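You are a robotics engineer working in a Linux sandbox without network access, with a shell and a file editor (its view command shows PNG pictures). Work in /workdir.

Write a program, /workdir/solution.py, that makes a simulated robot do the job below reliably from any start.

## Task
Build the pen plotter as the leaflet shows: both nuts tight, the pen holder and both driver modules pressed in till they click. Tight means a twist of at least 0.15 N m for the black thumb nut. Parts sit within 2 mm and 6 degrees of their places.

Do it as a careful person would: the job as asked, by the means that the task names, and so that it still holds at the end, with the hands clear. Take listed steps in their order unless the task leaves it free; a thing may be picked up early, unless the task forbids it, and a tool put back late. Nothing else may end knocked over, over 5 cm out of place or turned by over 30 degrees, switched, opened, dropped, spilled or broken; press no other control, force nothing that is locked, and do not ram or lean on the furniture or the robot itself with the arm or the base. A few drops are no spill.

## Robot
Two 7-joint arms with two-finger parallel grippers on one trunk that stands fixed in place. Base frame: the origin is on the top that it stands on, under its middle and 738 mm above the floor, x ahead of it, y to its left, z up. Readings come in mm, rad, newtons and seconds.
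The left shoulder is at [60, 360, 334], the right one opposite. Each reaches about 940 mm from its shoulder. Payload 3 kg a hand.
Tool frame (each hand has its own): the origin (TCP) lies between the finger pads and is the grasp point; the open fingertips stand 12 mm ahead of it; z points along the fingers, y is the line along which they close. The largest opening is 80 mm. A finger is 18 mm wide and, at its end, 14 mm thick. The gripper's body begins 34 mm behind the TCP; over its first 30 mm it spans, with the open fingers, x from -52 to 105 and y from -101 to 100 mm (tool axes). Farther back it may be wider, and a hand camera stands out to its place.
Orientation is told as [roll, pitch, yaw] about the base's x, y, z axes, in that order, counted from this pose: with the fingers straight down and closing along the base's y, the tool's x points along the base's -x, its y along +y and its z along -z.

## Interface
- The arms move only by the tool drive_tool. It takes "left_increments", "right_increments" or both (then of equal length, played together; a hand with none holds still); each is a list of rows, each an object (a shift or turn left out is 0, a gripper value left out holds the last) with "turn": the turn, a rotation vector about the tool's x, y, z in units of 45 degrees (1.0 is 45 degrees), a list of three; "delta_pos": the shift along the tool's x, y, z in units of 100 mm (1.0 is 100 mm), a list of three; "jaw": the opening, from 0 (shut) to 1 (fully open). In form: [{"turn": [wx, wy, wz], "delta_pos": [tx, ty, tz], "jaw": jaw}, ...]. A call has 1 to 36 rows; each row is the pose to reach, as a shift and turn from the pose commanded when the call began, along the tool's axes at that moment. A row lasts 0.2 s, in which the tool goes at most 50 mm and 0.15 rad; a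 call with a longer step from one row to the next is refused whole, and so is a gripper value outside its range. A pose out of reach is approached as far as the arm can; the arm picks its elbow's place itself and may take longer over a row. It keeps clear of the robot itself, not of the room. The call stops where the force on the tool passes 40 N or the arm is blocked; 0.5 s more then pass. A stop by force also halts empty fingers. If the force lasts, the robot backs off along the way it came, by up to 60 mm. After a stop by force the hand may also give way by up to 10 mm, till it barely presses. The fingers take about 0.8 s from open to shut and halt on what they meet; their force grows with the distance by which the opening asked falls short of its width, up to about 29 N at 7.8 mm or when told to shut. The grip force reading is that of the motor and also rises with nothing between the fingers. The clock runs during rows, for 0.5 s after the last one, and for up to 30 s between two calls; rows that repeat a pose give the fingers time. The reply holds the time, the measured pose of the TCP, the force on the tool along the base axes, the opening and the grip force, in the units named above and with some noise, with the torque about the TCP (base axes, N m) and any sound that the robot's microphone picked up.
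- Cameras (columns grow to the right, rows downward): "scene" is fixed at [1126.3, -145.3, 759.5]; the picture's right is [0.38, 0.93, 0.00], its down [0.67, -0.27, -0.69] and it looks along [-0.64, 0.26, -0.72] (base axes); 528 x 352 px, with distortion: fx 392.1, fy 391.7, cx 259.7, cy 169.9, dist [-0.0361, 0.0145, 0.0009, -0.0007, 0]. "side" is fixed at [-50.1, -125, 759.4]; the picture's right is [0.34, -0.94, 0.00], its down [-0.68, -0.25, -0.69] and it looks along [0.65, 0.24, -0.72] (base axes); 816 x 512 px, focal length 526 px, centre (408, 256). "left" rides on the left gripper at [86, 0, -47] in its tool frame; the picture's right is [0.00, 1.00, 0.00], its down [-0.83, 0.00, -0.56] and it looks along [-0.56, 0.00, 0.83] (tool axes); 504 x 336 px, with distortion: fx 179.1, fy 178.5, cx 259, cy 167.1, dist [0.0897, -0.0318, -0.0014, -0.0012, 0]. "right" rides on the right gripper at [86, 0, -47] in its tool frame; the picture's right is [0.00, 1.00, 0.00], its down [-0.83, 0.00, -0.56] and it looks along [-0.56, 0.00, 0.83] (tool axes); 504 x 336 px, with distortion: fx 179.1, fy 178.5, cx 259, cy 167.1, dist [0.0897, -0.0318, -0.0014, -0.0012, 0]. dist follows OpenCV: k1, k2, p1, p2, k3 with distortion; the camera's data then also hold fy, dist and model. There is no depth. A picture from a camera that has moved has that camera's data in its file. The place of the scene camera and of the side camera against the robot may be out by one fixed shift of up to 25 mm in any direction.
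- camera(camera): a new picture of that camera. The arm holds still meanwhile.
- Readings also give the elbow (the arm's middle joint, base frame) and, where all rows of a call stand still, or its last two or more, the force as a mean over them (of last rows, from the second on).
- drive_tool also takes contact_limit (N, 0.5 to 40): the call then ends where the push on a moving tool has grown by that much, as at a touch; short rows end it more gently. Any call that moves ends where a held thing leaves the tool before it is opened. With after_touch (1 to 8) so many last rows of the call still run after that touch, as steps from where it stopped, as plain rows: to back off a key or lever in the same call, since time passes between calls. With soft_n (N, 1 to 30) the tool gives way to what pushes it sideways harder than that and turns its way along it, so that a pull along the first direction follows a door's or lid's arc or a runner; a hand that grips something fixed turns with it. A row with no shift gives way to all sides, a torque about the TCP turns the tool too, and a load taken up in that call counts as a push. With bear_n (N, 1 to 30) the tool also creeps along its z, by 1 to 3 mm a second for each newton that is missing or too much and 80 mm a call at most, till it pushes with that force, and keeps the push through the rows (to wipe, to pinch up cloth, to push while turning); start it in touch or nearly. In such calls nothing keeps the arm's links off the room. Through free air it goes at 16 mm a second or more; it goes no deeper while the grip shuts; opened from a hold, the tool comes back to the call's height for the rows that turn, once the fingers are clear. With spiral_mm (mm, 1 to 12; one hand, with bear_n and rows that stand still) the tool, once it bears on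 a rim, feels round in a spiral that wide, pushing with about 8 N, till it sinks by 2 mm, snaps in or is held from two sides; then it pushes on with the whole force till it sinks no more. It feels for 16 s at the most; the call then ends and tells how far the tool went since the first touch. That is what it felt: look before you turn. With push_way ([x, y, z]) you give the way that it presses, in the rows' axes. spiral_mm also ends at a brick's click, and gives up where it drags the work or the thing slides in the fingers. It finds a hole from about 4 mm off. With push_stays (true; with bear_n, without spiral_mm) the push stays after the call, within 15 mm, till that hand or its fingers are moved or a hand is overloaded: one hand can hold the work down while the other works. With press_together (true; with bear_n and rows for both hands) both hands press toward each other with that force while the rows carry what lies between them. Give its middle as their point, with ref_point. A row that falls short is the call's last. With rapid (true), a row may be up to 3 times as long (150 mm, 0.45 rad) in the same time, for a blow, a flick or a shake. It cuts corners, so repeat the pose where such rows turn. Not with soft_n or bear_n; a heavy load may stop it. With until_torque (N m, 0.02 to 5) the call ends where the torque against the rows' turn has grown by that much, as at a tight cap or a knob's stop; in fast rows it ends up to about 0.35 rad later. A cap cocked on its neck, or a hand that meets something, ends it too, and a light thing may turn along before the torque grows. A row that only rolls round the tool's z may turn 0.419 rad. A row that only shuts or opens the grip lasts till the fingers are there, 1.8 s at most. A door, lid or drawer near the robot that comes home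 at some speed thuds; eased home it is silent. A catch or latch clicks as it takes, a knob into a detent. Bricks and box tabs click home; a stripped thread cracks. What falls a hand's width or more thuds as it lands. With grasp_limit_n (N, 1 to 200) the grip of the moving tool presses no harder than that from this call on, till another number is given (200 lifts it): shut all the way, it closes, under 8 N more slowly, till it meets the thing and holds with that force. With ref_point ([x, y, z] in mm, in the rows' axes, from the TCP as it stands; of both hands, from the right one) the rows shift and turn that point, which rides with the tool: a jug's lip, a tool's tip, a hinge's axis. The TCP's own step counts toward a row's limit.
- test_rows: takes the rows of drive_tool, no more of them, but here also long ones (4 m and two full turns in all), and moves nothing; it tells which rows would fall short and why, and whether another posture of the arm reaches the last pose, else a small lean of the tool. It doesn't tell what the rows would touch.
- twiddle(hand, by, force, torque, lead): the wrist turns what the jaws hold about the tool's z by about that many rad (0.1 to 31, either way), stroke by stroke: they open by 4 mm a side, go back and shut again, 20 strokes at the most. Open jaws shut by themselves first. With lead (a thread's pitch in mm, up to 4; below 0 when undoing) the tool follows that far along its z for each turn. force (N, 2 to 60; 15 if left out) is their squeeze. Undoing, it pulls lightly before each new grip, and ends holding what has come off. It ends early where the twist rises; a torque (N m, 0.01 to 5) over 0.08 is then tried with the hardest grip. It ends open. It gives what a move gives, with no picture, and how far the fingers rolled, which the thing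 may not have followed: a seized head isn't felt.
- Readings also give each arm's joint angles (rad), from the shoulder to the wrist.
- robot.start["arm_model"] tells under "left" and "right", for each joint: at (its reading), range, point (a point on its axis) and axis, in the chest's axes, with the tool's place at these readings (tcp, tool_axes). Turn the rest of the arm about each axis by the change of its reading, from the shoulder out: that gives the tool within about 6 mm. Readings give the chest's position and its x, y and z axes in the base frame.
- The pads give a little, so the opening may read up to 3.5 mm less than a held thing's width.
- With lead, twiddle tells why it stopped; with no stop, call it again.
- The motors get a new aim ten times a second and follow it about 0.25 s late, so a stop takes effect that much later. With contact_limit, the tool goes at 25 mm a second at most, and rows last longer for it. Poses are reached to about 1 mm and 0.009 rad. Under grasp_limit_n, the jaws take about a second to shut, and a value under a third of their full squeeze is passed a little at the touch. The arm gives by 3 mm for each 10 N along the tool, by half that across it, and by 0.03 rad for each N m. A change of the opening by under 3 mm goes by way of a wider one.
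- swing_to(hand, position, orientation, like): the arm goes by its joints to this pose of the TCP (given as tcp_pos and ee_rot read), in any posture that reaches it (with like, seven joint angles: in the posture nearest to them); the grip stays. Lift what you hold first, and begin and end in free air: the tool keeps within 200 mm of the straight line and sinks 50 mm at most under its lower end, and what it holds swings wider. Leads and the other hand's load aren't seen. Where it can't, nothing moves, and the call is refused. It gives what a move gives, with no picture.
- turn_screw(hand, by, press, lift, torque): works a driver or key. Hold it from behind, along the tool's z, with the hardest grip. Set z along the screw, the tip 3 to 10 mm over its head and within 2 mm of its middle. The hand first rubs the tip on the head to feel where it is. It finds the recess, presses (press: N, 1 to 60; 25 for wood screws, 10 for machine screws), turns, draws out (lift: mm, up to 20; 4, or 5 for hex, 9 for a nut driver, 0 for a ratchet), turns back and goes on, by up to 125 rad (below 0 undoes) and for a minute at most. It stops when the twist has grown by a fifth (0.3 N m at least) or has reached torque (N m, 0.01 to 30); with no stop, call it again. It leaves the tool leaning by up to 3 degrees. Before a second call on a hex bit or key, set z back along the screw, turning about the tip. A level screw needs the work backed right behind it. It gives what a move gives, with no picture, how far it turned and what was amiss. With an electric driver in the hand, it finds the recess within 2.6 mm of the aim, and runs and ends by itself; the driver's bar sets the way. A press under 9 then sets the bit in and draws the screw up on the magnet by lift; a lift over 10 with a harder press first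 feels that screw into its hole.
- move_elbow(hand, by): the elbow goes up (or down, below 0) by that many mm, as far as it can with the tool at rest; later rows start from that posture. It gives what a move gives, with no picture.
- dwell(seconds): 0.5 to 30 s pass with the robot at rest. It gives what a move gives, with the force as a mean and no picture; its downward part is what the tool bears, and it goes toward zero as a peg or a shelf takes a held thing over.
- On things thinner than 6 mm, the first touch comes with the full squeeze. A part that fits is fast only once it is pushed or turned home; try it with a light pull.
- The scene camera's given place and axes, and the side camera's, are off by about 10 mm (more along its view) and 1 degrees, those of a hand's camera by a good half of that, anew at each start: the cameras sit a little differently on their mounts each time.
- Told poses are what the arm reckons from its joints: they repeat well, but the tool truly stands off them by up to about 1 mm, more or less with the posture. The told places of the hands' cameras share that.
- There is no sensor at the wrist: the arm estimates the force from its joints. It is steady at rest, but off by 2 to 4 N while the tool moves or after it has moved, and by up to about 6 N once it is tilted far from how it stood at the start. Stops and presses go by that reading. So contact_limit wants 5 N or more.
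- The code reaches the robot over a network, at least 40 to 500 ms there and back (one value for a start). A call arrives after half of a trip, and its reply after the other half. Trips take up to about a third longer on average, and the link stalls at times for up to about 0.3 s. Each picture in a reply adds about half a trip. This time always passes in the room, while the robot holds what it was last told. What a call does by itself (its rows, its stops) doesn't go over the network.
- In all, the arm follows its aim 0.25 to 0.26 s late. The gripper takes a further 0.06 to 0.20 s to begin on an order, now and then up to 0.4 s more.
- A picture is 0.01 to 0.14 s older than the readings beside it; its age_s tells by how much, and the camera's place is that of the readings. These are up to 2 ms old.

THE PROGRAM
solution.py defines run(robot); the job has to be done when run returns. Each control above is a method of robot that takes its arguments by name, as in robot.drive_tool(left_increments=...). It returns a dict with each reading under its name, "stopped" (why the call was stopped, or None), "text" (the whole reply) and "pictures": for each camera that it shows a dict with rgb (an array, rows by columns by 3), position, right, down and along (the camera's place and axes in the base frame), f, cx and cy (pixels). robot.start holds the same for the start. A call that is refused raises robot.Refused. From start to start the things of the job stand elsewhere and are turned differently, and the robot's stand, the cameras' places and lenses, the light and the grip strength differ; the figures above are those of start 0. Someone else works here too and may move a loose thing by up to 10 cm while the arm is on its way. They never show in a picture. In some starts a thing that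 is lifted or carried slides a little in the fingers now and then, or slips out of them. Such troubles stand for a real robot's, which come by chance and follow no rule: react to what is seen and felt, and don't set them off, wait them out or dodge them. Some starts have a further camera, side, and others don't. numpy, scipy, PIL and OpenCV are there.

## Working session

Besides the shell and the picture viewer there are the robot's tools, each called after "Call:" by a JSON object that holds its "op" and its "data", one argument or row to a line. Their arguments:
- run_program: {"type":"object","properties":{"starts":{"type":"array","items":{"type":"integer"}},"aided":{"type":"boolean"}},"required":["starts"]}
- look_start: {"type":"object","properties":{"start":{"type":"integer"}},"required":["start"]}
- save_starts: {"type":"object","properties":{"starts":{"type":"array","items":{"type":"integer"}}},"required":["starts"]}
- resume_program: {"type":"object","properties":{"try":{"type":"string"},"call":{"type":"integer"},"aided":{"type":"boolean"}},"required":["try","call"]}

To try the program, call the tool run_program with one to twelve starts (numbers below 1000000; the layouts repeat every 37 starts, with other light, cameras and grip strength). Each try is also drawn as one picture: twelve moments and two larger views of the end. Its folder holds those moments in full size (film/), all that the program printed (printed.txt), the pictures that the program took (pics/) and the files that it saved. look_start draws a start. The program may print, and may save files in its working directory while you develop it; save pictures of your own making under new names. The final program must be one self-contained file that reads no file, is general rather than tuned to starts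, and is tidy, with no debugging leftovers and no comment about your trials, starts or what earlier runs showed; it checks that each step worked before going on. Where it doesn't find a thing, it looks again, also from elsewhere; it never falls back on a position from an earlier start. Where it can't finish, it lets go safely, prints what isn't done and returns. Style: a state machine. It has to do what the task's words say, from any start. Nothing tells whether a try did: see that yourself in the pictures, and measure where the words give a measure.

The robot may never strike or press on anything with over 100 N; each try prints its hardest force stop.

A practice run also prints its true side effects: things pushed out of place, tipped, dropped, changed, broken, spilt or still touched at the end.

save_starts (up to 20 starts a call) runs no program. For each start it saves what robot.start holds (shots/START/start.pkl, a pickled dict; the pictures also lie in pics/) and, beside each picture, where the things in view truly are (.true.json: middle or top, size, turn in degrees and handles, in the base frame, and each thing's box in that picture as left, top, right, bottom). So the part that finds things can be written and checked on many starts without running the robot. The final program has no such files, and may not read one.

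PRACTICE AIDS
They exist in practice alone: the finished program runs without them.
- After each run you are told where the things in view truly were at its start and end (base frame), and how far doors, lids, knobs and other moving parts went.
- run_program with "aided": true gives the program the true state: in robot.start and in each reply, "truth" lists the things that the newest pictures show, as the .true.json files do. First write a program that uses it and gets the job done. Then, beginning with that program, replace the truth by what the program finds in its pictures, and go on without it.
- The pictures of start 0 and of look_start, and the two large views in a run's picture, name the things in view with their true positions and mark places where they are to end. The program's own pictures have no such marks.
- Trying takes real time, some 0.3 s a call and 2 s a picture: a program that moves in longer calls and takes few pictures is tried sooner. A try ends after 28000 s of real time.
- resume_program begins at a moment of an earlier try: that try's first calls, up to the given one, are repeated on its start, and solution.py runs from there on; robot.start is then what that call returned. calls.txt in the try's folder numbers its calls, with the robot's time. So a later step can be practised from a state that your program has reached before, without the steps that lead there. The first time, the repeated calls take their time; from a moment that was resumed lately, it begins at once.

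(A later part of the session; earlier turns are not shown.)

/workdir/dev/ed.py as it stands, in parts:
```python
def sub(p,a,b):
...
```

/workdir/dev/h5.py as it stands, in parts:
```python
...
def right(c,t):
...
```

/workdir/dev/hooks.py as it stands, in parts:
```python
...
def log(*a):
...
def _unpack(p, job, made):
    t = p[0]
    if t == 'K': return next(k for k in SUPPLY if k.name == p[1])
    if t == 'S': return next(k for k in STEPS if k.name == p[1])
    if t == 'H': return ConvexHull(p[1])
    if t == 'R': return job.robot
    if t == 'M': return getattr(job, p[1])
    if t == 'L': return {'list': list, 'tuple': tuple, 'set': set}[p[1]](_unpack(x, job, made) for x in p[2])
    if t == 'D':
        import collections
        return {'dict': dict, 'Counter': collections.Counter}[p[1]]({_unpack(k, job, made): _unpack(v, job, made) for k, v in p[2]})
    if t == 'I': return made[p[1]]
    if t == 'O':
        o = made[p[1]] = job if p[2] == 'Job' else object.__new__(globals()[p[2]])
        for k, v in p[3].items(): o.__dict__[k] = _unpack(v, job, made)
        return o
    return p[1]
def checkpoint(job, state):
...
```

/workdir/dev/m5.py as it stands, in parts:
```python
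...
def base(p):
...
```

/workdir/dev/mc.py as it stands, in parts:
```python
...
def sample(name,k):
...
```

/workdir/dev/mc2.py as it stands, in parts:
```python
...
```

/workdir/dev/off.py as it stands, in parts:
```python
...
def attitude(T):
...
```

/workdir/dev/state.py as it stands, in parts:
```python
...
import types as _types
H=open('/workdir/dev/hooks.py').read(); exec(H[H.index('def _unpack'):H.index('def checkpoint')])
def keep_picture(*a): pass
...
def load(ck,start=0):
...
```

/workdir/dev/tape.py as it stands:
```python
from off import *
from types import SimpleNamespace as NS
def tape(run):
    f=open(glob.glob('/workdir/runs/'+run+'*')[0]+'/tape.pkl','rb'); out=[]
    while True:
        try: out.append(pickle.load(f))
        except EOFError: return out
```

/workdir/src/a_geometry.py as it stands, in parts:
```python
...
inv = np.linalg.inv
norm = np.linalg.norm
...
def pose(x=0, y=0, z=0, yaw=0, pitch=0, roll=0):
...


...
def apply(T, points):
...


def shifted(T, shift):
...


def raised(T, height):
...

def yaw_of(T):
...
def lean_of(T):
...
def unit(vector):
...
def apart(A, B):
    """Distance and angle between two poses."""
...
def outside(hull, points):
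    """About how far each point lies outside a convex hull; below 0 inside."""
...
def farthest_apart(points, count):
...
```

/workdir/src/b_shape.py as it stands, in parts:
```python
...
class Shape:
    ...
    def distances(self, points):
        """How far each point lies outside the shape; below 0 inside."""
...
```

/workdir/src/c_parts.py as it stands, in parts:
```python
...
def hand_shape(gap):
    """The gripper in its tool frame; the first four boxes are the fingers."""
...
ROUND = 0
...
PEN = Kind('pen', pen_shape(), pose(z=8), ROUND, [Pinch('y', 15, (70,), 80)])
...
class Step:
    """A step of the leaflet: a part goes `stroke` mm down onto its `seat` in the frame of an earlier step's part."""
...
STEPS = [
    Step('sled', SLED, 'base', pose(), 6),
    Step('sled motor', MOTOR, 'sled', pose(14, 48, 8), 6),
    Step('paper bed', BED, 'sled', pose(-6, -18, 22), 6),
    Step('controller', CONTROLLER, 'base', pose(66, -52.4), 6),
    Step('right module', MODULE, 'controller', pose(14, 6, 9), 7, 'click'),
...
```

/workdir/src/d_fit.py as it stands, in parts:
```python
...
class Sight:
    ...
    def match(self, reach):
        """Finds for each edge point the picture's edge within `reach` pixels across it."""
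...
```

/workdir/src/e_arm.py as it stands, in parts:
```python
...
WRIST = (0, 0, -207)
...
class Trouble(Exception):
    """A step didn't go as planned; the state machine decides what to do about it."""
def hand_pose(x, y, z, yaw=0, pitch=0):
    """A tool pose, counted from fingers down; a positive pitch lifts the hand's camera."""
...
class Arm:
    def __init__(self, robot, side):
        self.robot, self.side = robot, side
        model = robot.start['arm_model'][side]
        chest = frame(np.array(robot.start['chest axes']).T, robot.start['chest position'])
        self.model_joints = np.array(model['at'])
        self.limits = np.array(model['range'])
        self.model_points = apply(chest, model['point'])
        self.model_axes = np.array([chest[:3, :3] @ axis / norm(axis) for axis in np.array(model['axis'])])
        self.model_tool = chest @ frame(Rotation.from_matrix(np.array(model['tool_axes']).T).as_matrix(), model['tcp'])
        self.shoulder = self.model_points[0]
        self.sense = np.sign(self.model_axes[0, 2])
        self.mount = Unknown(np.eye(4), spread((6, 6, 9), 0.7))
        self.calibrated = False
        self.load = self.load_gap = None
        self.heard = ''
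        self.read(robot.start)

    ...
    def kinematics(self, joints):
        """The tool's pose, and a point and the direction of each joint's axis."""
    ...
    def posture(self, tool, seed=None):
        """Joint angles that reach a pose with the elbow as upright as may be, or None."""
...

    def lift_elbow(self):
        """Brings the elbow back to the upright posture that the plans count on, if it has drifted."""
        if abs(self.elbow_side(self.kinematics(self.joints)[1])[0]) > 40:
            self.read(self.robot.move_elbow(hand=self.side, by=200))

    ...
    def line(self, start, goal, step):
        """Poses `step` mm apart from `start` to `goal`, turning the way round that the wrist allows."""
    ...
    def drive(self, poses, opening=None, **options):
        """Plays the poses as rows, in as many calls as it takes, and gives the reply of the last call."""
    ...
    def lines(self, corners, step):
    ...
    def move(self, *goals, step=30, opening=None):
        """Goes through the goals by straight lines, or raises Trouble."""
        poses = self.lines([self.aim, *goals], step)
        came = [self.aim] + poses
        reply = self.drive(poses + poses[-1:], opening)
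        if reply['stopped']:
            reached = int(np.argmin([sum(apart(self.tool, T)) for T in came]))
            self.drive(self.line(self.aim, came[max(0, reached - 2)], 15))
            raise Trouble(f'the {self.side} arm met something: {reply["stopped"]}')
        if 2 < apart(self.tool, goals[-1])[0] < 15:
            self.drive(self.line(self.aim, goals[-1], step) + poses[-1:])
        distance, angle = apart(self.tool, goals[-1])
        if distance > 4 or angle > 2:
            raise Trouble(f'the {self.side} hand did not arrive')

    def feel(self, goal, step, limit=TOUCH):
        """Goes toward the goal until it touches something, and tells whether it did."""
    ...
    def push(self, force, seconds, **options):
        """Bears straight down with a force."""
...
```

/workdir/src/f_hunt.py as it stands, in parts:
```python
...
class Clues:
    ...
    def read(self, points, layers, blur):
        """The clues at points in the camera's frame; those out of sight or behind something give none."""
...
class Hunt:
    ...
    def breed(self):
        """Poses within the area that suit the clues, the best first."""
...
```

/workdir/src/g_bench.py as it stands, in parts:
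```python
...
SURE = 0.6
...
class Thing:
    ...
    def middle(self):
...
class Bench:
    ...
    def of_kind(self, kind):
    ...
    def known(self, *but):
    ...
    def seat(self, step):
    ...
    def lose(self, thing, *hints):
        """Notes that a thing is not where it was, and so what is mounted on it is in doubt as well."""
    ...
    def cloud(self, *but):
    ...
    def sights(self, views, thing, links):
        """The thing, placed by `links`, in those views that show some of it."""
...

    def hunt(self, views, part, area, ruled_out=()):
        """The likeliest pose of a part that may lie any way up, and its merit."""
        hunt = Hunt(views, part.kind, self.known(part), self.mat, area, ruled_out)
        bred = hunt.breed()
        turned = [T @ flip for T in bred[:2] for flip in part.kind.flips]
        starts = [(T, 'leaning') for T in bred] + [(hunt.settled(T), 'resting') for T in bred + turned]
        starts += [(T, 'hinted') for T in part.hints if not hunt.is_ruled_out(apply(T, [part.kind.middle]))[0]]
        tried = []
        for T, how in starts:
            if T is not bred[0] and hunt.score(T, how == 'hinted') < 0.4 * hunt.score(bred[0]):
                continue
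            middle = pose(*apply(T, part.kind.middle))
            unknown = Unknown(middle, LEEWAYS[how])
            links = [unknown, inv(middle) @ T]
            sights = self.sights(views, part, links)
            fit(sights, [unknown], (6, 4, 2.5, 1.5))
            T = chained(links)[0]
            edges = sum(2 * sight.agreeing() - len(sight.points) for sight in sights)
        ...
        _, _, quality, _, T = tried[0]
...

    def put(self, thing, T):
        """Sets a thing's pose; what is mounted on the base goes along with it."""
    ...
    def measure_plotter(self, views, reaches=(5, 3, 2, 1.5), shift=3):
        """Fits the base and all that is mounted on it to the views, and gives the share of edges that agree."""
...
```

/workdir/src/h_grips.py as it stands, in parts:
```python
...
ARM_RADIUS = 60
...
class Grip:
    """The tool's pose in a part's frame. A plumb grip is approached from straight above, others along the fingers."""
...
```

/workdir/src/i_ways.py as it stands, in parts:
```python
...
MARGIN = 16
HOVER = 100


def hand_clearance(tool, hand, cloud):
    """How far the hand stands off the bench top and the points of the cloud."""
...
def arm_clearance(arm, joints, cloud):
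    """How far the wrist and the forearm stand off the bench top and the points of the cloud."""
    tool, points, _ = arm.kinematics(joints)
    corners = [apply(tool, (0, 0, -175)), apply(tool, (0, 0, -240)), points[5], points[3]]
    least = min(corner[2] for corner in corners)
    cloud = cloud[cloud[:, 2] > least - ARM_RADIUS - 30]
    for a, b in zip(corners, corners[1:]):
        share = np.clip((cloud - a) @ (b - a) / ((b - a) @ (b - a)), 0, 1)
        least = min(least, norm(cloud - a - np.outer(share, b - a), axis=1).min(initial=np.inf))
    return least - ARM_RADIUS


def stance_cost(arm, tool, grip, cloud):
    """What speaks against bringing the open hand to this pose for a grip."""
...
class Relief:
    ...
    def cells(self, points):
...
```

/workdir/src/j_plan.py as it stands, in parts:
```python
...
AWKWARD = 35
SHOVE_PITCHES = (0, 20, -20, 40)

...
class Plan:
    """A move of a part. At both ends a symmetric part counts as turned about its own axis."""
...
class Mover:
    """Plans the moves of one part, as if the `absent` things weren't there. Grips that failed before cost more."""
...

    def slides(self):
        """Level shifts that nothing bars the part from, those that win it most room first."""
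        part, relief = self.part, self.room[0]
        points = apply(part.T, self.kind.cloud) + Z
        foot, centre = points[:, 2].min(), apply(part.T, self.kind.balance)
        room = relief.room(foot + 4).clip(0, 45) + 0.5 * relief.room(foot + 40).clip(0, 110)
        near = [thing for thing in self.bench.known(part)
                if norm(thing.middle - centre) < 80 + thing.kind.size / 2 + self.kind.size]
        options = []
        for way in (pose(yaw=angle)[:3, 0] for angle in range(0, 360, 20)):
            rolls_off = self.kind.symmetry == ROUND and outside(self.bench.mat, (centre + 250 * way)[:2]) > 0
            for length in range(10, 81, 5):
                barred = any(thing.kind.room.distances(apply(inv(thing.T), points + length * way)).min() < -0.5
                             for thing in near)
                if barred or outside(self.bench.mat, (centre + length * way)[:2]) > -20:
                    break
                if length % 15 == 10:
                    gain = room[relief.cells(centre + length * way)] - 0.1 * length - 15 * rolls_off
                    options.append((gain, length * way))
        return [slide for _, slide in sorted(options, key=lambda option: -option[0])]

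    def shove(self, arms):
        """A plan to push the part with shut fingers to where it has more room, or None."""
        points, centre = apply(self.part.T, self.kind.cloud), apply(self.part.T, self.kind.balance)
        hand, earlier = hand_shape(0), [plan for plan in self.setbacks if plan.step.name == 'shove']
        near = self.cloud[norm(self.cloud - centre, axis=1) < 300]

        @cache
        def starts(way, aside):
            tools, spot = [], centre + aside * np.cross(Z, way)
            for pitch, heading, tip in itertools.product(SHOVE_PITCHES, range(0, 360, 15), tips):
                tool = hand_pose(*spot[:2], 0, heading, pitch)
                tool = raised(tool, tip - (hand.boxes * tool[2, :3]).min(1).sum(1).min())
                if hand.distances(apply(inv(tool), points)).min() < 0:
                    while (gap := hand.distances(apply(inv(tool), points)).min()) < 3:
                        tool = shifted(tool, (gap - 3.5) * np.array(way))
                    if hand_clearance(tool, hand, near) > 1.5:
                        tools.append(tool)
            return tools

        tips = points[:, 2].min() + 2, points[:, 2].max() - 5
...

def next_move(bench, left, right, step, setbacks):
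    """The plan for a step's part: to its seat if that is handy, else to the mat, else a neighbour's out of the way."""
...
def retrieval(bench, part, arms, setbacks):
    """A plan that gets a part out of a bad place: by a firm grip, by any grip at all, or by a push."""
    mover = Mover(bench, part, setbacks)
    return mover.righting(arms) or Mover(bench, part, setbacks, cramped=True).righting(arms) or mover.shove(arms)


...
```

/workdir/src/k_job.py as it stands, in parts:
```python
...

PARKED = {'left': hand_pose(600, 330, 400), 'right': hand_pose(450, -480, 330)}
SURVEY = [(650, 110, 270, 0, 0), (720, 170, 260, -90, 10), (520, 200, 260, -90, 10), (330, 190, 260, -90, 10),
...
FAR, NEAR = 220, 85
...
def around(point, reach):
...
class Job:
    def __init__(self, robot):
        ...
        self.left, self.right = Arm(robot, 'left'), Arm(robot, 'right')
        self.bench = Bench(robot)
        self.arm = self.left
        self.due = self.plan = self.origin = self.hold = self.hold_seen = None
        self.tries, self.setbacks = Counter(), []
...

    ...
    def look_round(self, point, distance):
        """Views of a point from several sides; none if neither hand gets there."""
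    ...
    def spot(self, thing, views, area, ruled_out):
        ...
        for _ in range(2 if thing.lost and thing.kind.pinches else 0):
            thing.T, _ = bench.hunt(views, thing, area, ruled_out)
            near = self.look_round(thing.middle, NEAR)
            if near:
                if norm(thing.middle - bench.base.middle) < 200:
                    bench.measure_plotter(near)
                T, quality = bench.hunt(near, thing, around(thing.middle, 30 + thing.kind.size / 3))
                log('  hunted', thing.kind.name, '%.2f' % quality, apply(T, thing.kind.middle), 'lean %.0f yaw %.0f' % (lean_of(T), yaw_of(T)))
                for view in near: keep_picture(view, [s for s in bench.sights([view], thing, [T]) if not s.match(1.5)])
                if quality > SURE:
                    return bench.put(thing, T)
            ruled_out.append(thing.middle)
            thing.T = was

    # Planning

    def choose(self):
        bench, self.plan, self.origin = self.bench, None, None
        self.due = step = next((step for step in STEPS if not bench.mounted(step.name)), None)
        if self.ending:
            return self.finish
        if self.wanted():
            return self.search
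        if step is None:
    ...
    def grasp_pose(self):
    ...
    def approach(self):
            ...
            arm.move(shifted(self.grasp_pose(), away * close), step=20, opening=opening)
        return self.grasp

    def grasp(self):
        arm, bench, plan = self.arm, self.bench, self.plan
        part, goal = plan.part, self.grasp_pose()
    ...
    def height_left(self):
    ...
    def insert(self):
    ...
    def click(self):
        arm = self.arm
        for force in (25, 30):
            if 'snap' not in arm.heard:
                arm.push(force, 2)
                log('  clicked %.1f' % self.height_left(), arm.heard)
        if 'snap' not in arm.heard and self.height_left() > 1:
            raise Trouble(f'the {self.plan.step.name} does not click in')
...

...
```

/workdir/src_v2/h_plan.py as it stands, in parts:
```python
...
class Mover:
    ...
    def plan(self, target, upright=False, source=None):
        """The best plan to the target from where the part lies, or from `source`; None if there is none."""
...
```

```bash
cd /workdir; python3 - <<'E'
s=open('src/j_plan.py').read()
a=s.index("    def slides(self):"); b=s.index("def next_move(")
s=s[:a]+'''    def slides(self):
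        """The longest level shift that nothing bars the part from, in each direction; those to most room first."""
        part, relief = self.part, self.room[0]
        points, centre = apply(part.T, self.kind.shape.probes), apply(part.T, self.kind.balance)
        foot = points[:, 2].min()
        room = relief.room(foot + 4).clip(0, 45) + 0.5 * relief.room(foot + 40).clip(0, 110)
        near = [thing for thing in self.bench.known(part)
                if norm(thing.middle - centre) < 80 + thing.kind.size / 2 + self.kind.size]
        options = []
        for way in (pose(yaw=angle + yaw_of(self.bench.base.T))[:3, 0] for angle in np.arange(0, 360, 22.5)):
            rolls_off = self.kind.symmetry == ROUND and outside(self.bench.mat, (centre + 250 * way)[:2]) > 0
            gains = []
            for slide in np.outer(range(5, 71, 5), way):
                if outside(self.bench.mat, (centre + slide)[:2]) > -20 or any(
                        thing.kind.room.distances(apply(inv(thing.T), points + slide + Z)).min() < -1 for thing in near):
                    break
                gains.append((room[relief.cells(centre + slide)] - 0.1 * norm(slide) - 15 * rolls_off, slide))
            options += sorted(gains[1:], key=lambda gain: gain[0])[-1:]
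        return [slide for _, slide in sorted(options, key=lambda option: -option[0])]

    def behind(self, way, aside):
        """Poses of the shut hand just behind the part, for a push along `way` at `aside` from its middle."""
        points, hand = apply(self.part.T, self.kind.cloud), hand_shape(0)
        spot = apply(self.part.T, self.kind.balance) + aside * np.cross(Z, way)
        met = (points - spot)[np.abs((points - spot) @ np.cross(Z, way)) < 14] @ way
        spot += way * (met.min(initial=0) - 3.5)
        near = self.cloud[norm(self.cloud - spot, axis=1) < 200]
        for tip in (points[:, 2].min() + 2, points[:, 2].max() - 5) if len(met) else ():
            near = near[near[:, 2] > tip - 3]
            if ((norm((near - spot + 10 * way)[:, :2], axis=1) < 10) & (near[:, 2] < tip + 15)).any():
                continue
            for pitch, heading in itertools.product(SHOVE_PITCHES, range(0, 360, 30)):
                tool = hand_pose(*spot[:2], tip, heading + yaw_of(self.bench.base.T), pitch)
                back, down = ((hand.boxes[[0, 2]] * (axis @ tool[:3, :3])).max(1).sum(1).max() for axis in (way, -Z))
                tool = shifted(tool, down * Z - back * way)
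                if hand_clearance(tool, hand, near) > 1.5:
                    yield tool

    def shove(self, arms):
        """A plan to push the part with shut fingers toward more room, or None."""
        earlier = [plan.step.seat for plan in self.setbacks if plan.step.name == 'shove']
        with_part, slides = self.bench.cloud(), self.slides()
        for aside, whole in itertools.product(np.array([0, 0.35, -0.35]) * self.kind.size, slides):
            options = []
            for tool in self.behind(unit(whole), aside):
                stroke = np.outer(np.arange(5, norm(whole) + 6, 5), unit(whole))
                free = list(itertools.takewhile(
                    lambda slide: hand_clearance(shifted(tool, slide), hand_shape(0), self.cloud) > 1.5, stroke))
                if len(free) > 2 and all(apart(T, shifted(self.part.T, free[-1]))[0] > 15 for T in earlier):
                    options.append((tool, free[-1]))
            for (tool, slide), arm in itertools.product(sorted(options, key=lambda option: -norm(option[1])), arms):
                grip = Grip(inv(self.part.T) @ tool, 0, play=0)
                if max(stance_cost(arm, tool, grip, with_part), stance_cost(arm, shifted(tool, slide), grip, self.cloud)) < np.inf:
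                    return Plan(self.part, Step('shove', self.kind, None, shifted(self.part.T, slide), 0), arm, grip, 0)
        return None


'''+s[b:]
s=s.replace("SHOVE_PITCHES = (0, 20, -20, 40)","SHOVE_PITCHES = (0, 20, -20, 40, -40)")
open('src/j_plan.py','w').write(s)
E
cd dev; export OMP_NUM_THREADS=1 OPENBLAS_NUM_THREADS=1; (timeout 100 python3 mc2.py pen 2 7 10 20; timeout 60 python3 mc2.py "left module" 7 13 20) > /tmp/a.txt 2>&1 & (timeout 80 python3 mc2.py "right nut" 10 16 17 18 19; timeout 80 python3 mc2.py "pen holder" 2 9 15  ) > /tmp/b.txt 2>&1; wait; cat /tmp/a.txt /tmp/b.txt
```

```text
pen 2(128,44 l87): shove[ 0. 35.] p20r-0 17s NONE 24s
pen 7(128,-27 l87): shove[ 0. 15.] p0r0 15s shove[ 0. 20.] p0r-0 15s fine c56 p25r-0 8s
left module 7(-44,-41 l61): shove[  6. -14.] p20r-0 18s shove[-18.  18.] p20r0 20s shove[ -0. -65.] p20r-0 17s
right nut 10(41,28 l43): NONE 36s
```

```bash
cd /workdir; python3 - <<'E'
import sys; sys.path.insert(0,'dev')
from ed import sub
# shove state
sub('k_job.py',"""        return self.grasp

    def grasp(self):
""","""        return self.shove if self.plan.step.name == 'shove' else self.grasp

    def shove(self):
        \"\"\"Pushes a part that the fingers can't get round toward a place where they can.\"\"\"
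        arm, plan = self.arm, self.plan
        self.origin = plan.part.T
        self.setbacks.append(plan)
        if not arm.feel(self.grasp_pose(), 4):
            arm.feel(plan.step.seat @ plan.grip.tool, 4)
        self.bench.lose(plan.part, self.origin)
        plan.part.T = plan.step.seat
        return self.back_off

    def grasp(self):
""")
sub('k_job.py',"""        for force in (25, 30):
            if 'snap' not in arm.heard:
                arm.push(force, 2)
                log('  clicked %.1f' % self.height_left(), arm.heard)
""","""        arm.push(25, 2)
        log('  clicked %.1f' % self.height_left(), arm.heard)
        if 'snap' not in arm.heard:
            arm.push(30, 2)
""")
sub('k_job.py',"""            thing.T, _ = bench.hunt(views, thing, area, ruled_out)
            near = self.look_round(thing.middle, NEAR)
            if near:
                if norm(thing.middle - bench.base.middle) < 200:
                    bench.measure_plotter(near)
                T, quality = bench.hunt(near, thing, around(thing.middle, 30 + thing.kind.size / 3))
                log('  hunted', thing.kind.name, '%.2f' % quality, apply(T, thing.kind.middle), 'lean %.0f yaw %.0f' % (lean_of(T), yaw_of(T)))
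                for view in near: keep_picture(view, [s for s in bench.sights([view], thing, [T]) if not s.match(1.5)])
                if quality > SURE:
                    return bench.put(thing, T)
            ruled_out.append(thing.middle)
            thing.T = was
""","""            thing.T, _ = bench.hunt(views, thing, area, ruled_out)
            ruled_out.append(thing.middle)
            try:
                self.examine(thing)
            finally:
                thing.T = was if thing.lost else thing.T
            if not thing.lost:
                return

    def examine(self, part):
        \"\"\"Looks from near by at the place where a lost part seems to lie, and takes it as found if it does.\"\"\"
        bench, views = self.bench, self.look_round(part.middle, NEAR)
        if not views:
            return
        if norm(part.middle - bench.base.middle) < 200:
            bench.measure_plotter(views)
        T, quality = bench.hunt(views, part, around(part.middle, 30 + part.kind.size / 3), guesses=[part.T])
        log('  hunted', part.kind.name, '%.2f' % quality, apply(T, part.kind.middle), 'lean %.0f yaw %.0f' % (lean_of(T), yaw_of(T)))
        keep_picture(views[-1], [s for s in bench.sights(views[-1:], part, [T]) if not s.match(1.5)])
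        if quality > SURE:
            bench.put(part, T)
""")
sub('g_bench.py',"def hunt(self, views, part, area, ruled_out=()):","def hunt(self, views, part, area, ruled_out=(), guesses=()):")
sub('g_bench.py',"        bred = hunt.breed()\n","        bred = [*hunt.breed(), *guesses]\n")
# retreat when a move falls short
sub('e_arm.py',"""        if reply['stopped']:
            reached = int(np.argmin([sum(apart(self.tool, T)) for T in came]))
            self.drive(self.line(self.aim, came[max(0, reached - 2)], 15))
            raise Trouble(f'the {self.side} arm met something: {reply["stopped"]}')
        if 2 < apart(self.tool, goals[-1])[0] < 15:
            self.drive(self.line(self.aim, goals[-1], step) + poses[-1:])
        distance, angle = apart(self.tool, goals[-1])
        if distance > 4 or angle > 2:
            raise Trouble(f'the {self.side} hand did not arrive')
""","""        if not reply['stopped'] and 2 < apart(self.tool, goals[-1])[0] < 15:
            reply = self.drive(self.line(self.aim, goals[-1], step) + poses[-1:])
        distance, angle = apart(self.tool, goals[-1])
        if reply['stopped'] or distance > 4 or angle > 2:
            reached = int(np.argmin([sum(apart(self.tool, T)) for T in came]))
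            self.drive(self.lines([self.aim, *came[max(0, reached - 3):reached + 1][::-1]], 15))
            raise Trouble(f'the {self.side} hand did not arrive: {reply["stopped"] or "out of reach"}')
""")
# the other arm
sub('i_ways.py','''    """How far the wrist and the forearm stand off the bench top and the points of the cloud."""
''','''    """How far the wrist and the forearm stand off the bench top, the points of the cloud and the other arm."""
''')
sub('i_ways.py',"""    cloud = cloud[cloud[:, 2] > least - ARM_RADIUS - 30]
    for a, b in zip(corners, corners[1:]):
        share = np.clip((cloud - a) @ (b - a) / ((b - a) @ (b - a)), 0, 1)
        least = min(least, norm(cloud - a - np.outer(share, b - a), axis=1).min(initial=np.inf))
    return least - ARM_RADIUS
""","""    cloud = cloud[cloud[:, 2] > least - ARM_RADIUS - 30]
    for (a, b), (others, berth) in itertools.product(zip(corners, corners[1:]), ((cloud, 0), (arm.neighbour, BERTH))):
        share = np.clip((others - a) @ (b - a) / ((b - a) @ (b - a)), 0, 1)
        least = min(least, norm(others - a - np.outer(share, b - a), axis=1).min(initial=np.inf) - berth)
    return least - ARM_RADIUS
""")
sub('i_ways.py',"HOVER = 100\n","HOVER = 100\nBERTH = 150\n")
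sub('e_arm.py',"""        self.load = self.load_gap = None
""","""        self.load = self.load_gap = self.neighbour = None
""")
sub('e_arm.py',"""    def lift_elbow(self):
""","""    def skeleton(self, tool):
        \"\"\"Points along the arm, from its foot to its hand, for a pose of the tool.\"\"\"
        points = self.kinematics(self.posture(tool))[1]
        corners = [self.shoulder * (1, 1, 0), self.shoulder, points[3], points[5], apply(tool, WRIST), tool[:3, 3]]
        return np.vstack([np.linspace(a, b, 8) for a, b in zip(corners, corners[1:])])

    def lift_elbow(self):
""")
sub('k_job.py',"""        self.bench = Bench(robot)
        self.arm = self.left
""","""        self.left.neighbour = self.right.skeleton(PARKED['right'])
        self.right.neighbour = self.left.skeleton(PARKED['left'])
        self.bench = Bench(robot)
        self.arm = self.left
""")
sub('k_job.py',"'left': hand_pose(600, 330, 400)","'left': hand_pose(560, 360, 450)")
E
cd dev; export OMP_NUM_THREADS=1 OPENBLAS_NUM_THREADS=1; timeout 100 python3 - <<'E'
from state import *
job=load('/workdir/runs/021_start3/ck/582_choose.pkl'); R=job.right; L=job.left
print(L.posture(PARKED['left']))
for p in [(258,365,168,179,15),(231,364,128,27,-13),(245,310,139,25,-13),(241,212,60,-15,0),(320,180,60,-15,0),(484,33,158,170,10),(600,200,60,0,0),(600,250,160,0,0),(500,200,160,0,0)]:
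    j=R.posture(hand_pose(*p)); print(p, None if j is None else round(arm_clearance(R,j,np.zeros((0,3)))))
for p in [(300,-100,60,0,0),(450,-130,160,0,0),(700,-100,60,0,0)]:
    j=L.posture(hand_pose(*p)); print(p, None if j is None else round(arm_clearance(L,j,np.zeros((0,3)))))
t0=time.time(); p=next_move(job.bench,L,R,STEPS[-1],[]); print(p and (p.step.name,p.cost,p.arm.side,attitude(p.part.T@p.grip.tool),attitude(p.step.seat@p.grip.tool)),time.time()-t0)
E
```

```text
[-0.   -0.2  -0.    1.99 -0.    1.35  0.  ]Traceback (most recent call last):
  File "<stdin>", line 5, in <module>
  File "SRC", line 1667, in arm_clearance
AttributeError: 'Arm' object has no attribute 'neighbour'
```

```bash
cd /workdir; python3 - <<'E'
p='dev/hooks.py'; s=open(p).read()
s=s.replace("""        for k, v in p[3].items(): o.__dict__[k] = _unpack(v, job, made)
""","""        for k, v in p[3].items(): o.__dict__[k] = _unpack(v, job, made)
        if o is job: job.left.neighbour, job.right.neighbour = job.right.skeleton(PARKED['right']), job.left.skeleton(PARKED['left'])
""")
open(p,'w').write(s)
E
cd dev; export OMP_NUM_THREADS=1 OPENBLAS_NUM_THREADS=1; timeout 150 python3 - <<'E'
from state import *
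job=load('/workdir/runs/021_start3/ck/582_choose.pkl'); R=job.right; L=job.left
for p in [(258,365,168,179,15),(231,364,128,27,-13),(245,310,139,25,-13),(241,212,60,-15,0),(320,180,60,-15,0),(484,33,158,170,10),(600,200,60,0,0),(600,250,160,0,0),(500,200,160,0,0)]:
    j=R.posture(hand_pose(*p)); print(p, None if j is None else round(arm_clearance(R,j,np.zeros((0,3)))))
for p in [(300,-100,60,0,0),(450,-130,160,0,0),(700,-100,60,0,0)]:
    j=L.posture(hand_pose(*p)); print(p, None if j is None else round(arm_clearance(L,j,np.zeros((0,3)))))
t0=time.time(); p=next_move(job.bench,L,R,STEPS[-1],[]); print(p and (p.step.name,p.cost,p.arm.side,attitude(p.part.T@p.grip.tool),attitude(p.step.seat@p.grip.tool)),time.time()-t0)
E
```

```text
(258, 365, 168, 179, 15) -77
(231, 364, 128, 27, -13) -87
(245, 310, 139, 25, -13) -58
(241, 212, 60, -15, 0) 24
(320, 180, 60, -15, 0) 106
(484, 33, 158, 170, 10) 135
(600, 200, 60, 0, 0) 13
(600, 250, 160, 0, 0) None
(500, 200, 160, 0, 0) -32
(300, -100, 60, 0, 0) 144
(450, -130, 160, 0, 0) 140
(700, -100, 60, 0, 0) 175
('shove', 0, 'right', '[640.  74.  43.] h-72 p40 r0', '[628.  82.  43.] h-72 p40 r0') 18.86433434486389
```

```bash
cd /workdir; python3 - <<'E'
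import sys; sys.path.insert(0,'dev')
from ed import sub
s=open('src/j_plan.py').read()
a=s.index("    def behind(self"); b=s.index("def next_move(")
s=s[:a]+'''    def presses(self):
        """Poses of the shut hand that set its fingertips on the part, the most upright first."""
        points, centre = apply(self.part.T, self.kind.cloud), apply(self.part.T, self.kind.balance)
        ends = farthest_apart(points * (1, 1, 0), 2) - centre
        spots = centre + np.vstack([0 * Z, 0.4 * ends, 0.7 * ends][:3 if self.kind.size > 40 else 1])
        for pitch, spot, heading in itertools.product(DRAG_PITCHES, spots, range(0, 360, 15)):
            top = points[norm((points - spot)[:, :2], axis=1) < 10, 2].max(initial=0)
            tool = hand_pose(*spot[:2], top, heading + yaw_of(self.bench.base.T), pitch)
            yield tool @ pose(x=-9.5 * np.sign(pitch) * np.sign(-tool[2, 0] * pitch), z=-12)

    def drag(self, arms):
        """A plan to drag the part under the fingertips toward more room, or None."""
        earlier = [plan.step.seat for plan in self.setbacks if plan.step.name == 'drag']
        slides = [slide for slide in self.slides()
                  if all(apart(T, shifted(self.part.T, slide))[0] > 15 for T in earlier)]
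        starts = []
        for tool, arm in itertools.product(self.presses(), arms):
            grip = Grip(inv(self.part.T) @ tool, 0, play=0)
            if stance_cost(arm, tool, grip, self.cloud) < np.inf:
                starts.append((arm, tool, grip))
        for share, slide, (arm, tool, grip) in itertools.product((1, 0.5), slides, starts):
            stroke = [shifted(tool, share * slide * k / 5) for k in range(5, 0, -1)]
            if all(hand_clearance(T, hand_shape(0), self.cloud) > 2 for T in stroke):
                if stance_cost(arm, stroke[0], grip, self.cloud) < np.inf:
                    return Plan(self.part, Step('drag', self.kind, None, shifted(self.part.T, share * slide), 0), arm, grip, 0)
        return None


'''+s[b:]
s=s.replace("SHOVE_PITCHES","DRAG_PITCHES").replace("mover.shove(arms)","mover.drag(arms)").replace("or by a push.","or by dragging.")
s=s.replace("yield tool @ pose(x=-9.5 * np.sign(pitch) * np.sign(-tool[2, 0] * pitch), z=-12)","yield tool @ pose(x=9.5 * np.sign(pitch), z=-12)")
open('src/j_plan.py','w').write(s)
s=open('src/k_job.py').read()
a=s.index("    def shove(self)"); b=s.index("    def grasp(self)")
s=s[:a]+'''    def drag(self):
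        """Bears lightly on a part that the fingers can't get round, and draws it toward a place where they can."""
        arm, plan, start = self.arm, self.plan, self.grasp_pose()
        self.origin = plan.part.T
        self.setbacks.append(plan)
        if not arm.feel(raised(start, 4), 4) and arm.feel(raised(start, -8), 1.5):
            pressed = raised(arm.tool, -2)
            slide = (plan.step.seat - plan.part.T)[:3, 3]
            arm.drive([pressed] + arm.line(pressed, shifted(pressed, slide), 4), contact_limit=15)
            arm.move(raised(arm.tool, 4))
        self.bench.lose(plan.part, self.origin, plan.step.seat)
        plan.part.T = plan.step.seat
        return self.back_off

'''+s[b:]
s=s.replace("self.shove if self.plan.step.name == 'shove'","self.drag if self.plan.step.name == 'drag'")
open('src/k_job.py','w').write(s)
sub('i_ways.py',"BERTH = 150","BERTH = 115")
E
cd dev; sed -i 's/shove/drag/g' mc2.py; export OMP_NUM_THREADS=1 OPENBLAS_NUM_THREADS=1; timeout 150 python3 - <<'E' &
from state import *
print((hand_pose(0,0,0,0,20)@pose(x=9.5,z=-12)@pose(x=-9.5,z=12))[:3,3], (hand_pose(0,0,0,0,20)@pose(x=9.5,z=-12)@pose(x=9.5,z=12))[:3,3])
job=load('/workdir/runs/021_start3/ck/582_choose.pkl'); R=job.right; L=job.left
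t0=time.time(); p=Mover(job.bench,job.bench.of_kind(PEN)[0],[]).drag([L,R]); print(p and (p.step.name,p.cost,p.arm.side,attitude(p.part.T@p.grip.tool),attitude(p.step.seat@p.grip.tool)),time.time()-t0)
exec(open('/workdir/dev/mc.py').read().split("if __name__")[0])
for name,k in (('pen',2),('pen',10),('pen',20),('pen holder',1),('pen holder',2),('pen holder',9)):
    J,B,part,step,c=sample(name,k); t0=time.time(); p=Mover(B,part,[]).drag([J.left,J.right]); print(name,k,c[:2].round(),p and ((inv(B.base.T)[:3,:3]@(p.step.seat-part.T)[:3,3])[:2].round(),p.arm.side,attitude(part.T@p.grip.tool)),'%.0fs'%(time.time()-t0),flush=True)
E
timeout 100 python3 - <<'E'
from mc import *
for name,k in (('right nut',10),('right nut',16),('right nut',17),('right nut',18),('right nut',19),('left module',7),('left module',13),('left module',20)):
    J,B,part,step,c=sample(name,k); t0=time.time(); p=Mover(B,part,[]).drag([J.left,J.right]); print(name,k,c[:2].round(),p and ((inv(B.base.T)[:3,:3]@(p.step.seat-part.T)[:3,3])[:2].round(),p.arm.side,attitude(part.T@p.grip.tool)),'%.0fs'%(time.time()-t0),flush=True)
E
wait
```

```text
right nut 10 [41. 28.] None 4s
right nut 16 [-59.  -1.] (array([-49., -49.]), 'left', '[497. 145.  57.] h-87 p20 r-0') 4s
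right nut 17 [-119.   56.] (array([-65., -27.]), 'right', '[423. 253.  32.] h-157 p40 r0') 2s
right nut 18 [-44.  43.] None 3s
right nut 19 [59. 64.] (array([ 0., 60.]), 'left', '[611. 280.  56.] h92 p20 r0') 3s
left module 7 [-44. -41.] (array([-21., -51.]), 'left', '[521. 116.  51.] h1 p20 r-0') 4s
left module 13 [44. 35.] (array([ 0., 70.]), 'left', '[598. 141.  45.] h149 p0 r0') 6s
[0. 0. 0.] [-17.85   0.     6.5 ]
('drag', 0, 'left', '[616. 109.  43.] h-87 p20 r0', '[684.  94.  43.] h-87 p20 r0') 21.566611289978027
pen 2 [128.  44.] (array([ -0., -65.]), 'left', '[696. 163.  27.] h1 p20 r-0') 14s
left module 20 [56. -6.] (array([70.,  0.]), 'left', '[609. 100.  49.] h-91 p0 r0') 9s
pen 10 [ 18. 101.] (array([ 0., 25.]), 'left', '[526. 320.  27.] h77 p20 r0') 12s
pen 20 [-36.  -9.] None 19s
pen holder 1 [-45. -32.] (array([-27., -65.]), 'left', '[504. 110.  54.] h71 p0 r0') 21s
pen holder 2 [67. 77.] (array([-8., 18.]), 'left', '[588. 194.  55.] h75 p20 r-0') 16s
pen holder 9 [64. 46.] None 17s
```

```bash
cd /workdir; ls; wc -l src/*.py dev/hooks.py; cat build.sh; ls runs | tail -5
```

```text
__pycache__
build.sh
dev
pics
runs
shots
solution.py
src
src_v0
src_v1
src_v2
start0
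v
    94 src/a_geometry.py
   174 src/b_shape.py
   224 src/c_parts.py
   202 src/d_fit.py
   203 src/e_arm.py
   136 src/f_find.py
   183 src/f_hunt.py
   292 src/g_bench.py
   135 src/h_grips.py
   142 src/i_ways.py
   247 src/j_plan.py
   466 src/k_job.py
   150 dev/hooks.py
  2648 total
#!/bin/bash
# usage: build.sh [checkpoint]  -> development build
cd /workdir; cat src/*.py dev/hooks.py > solution.py; echo "RESUME = '$1'" >> solution.py; python3 -m py_compile solution.py
020_start5
020_start8
021_start11
021_start2
021_start3
```

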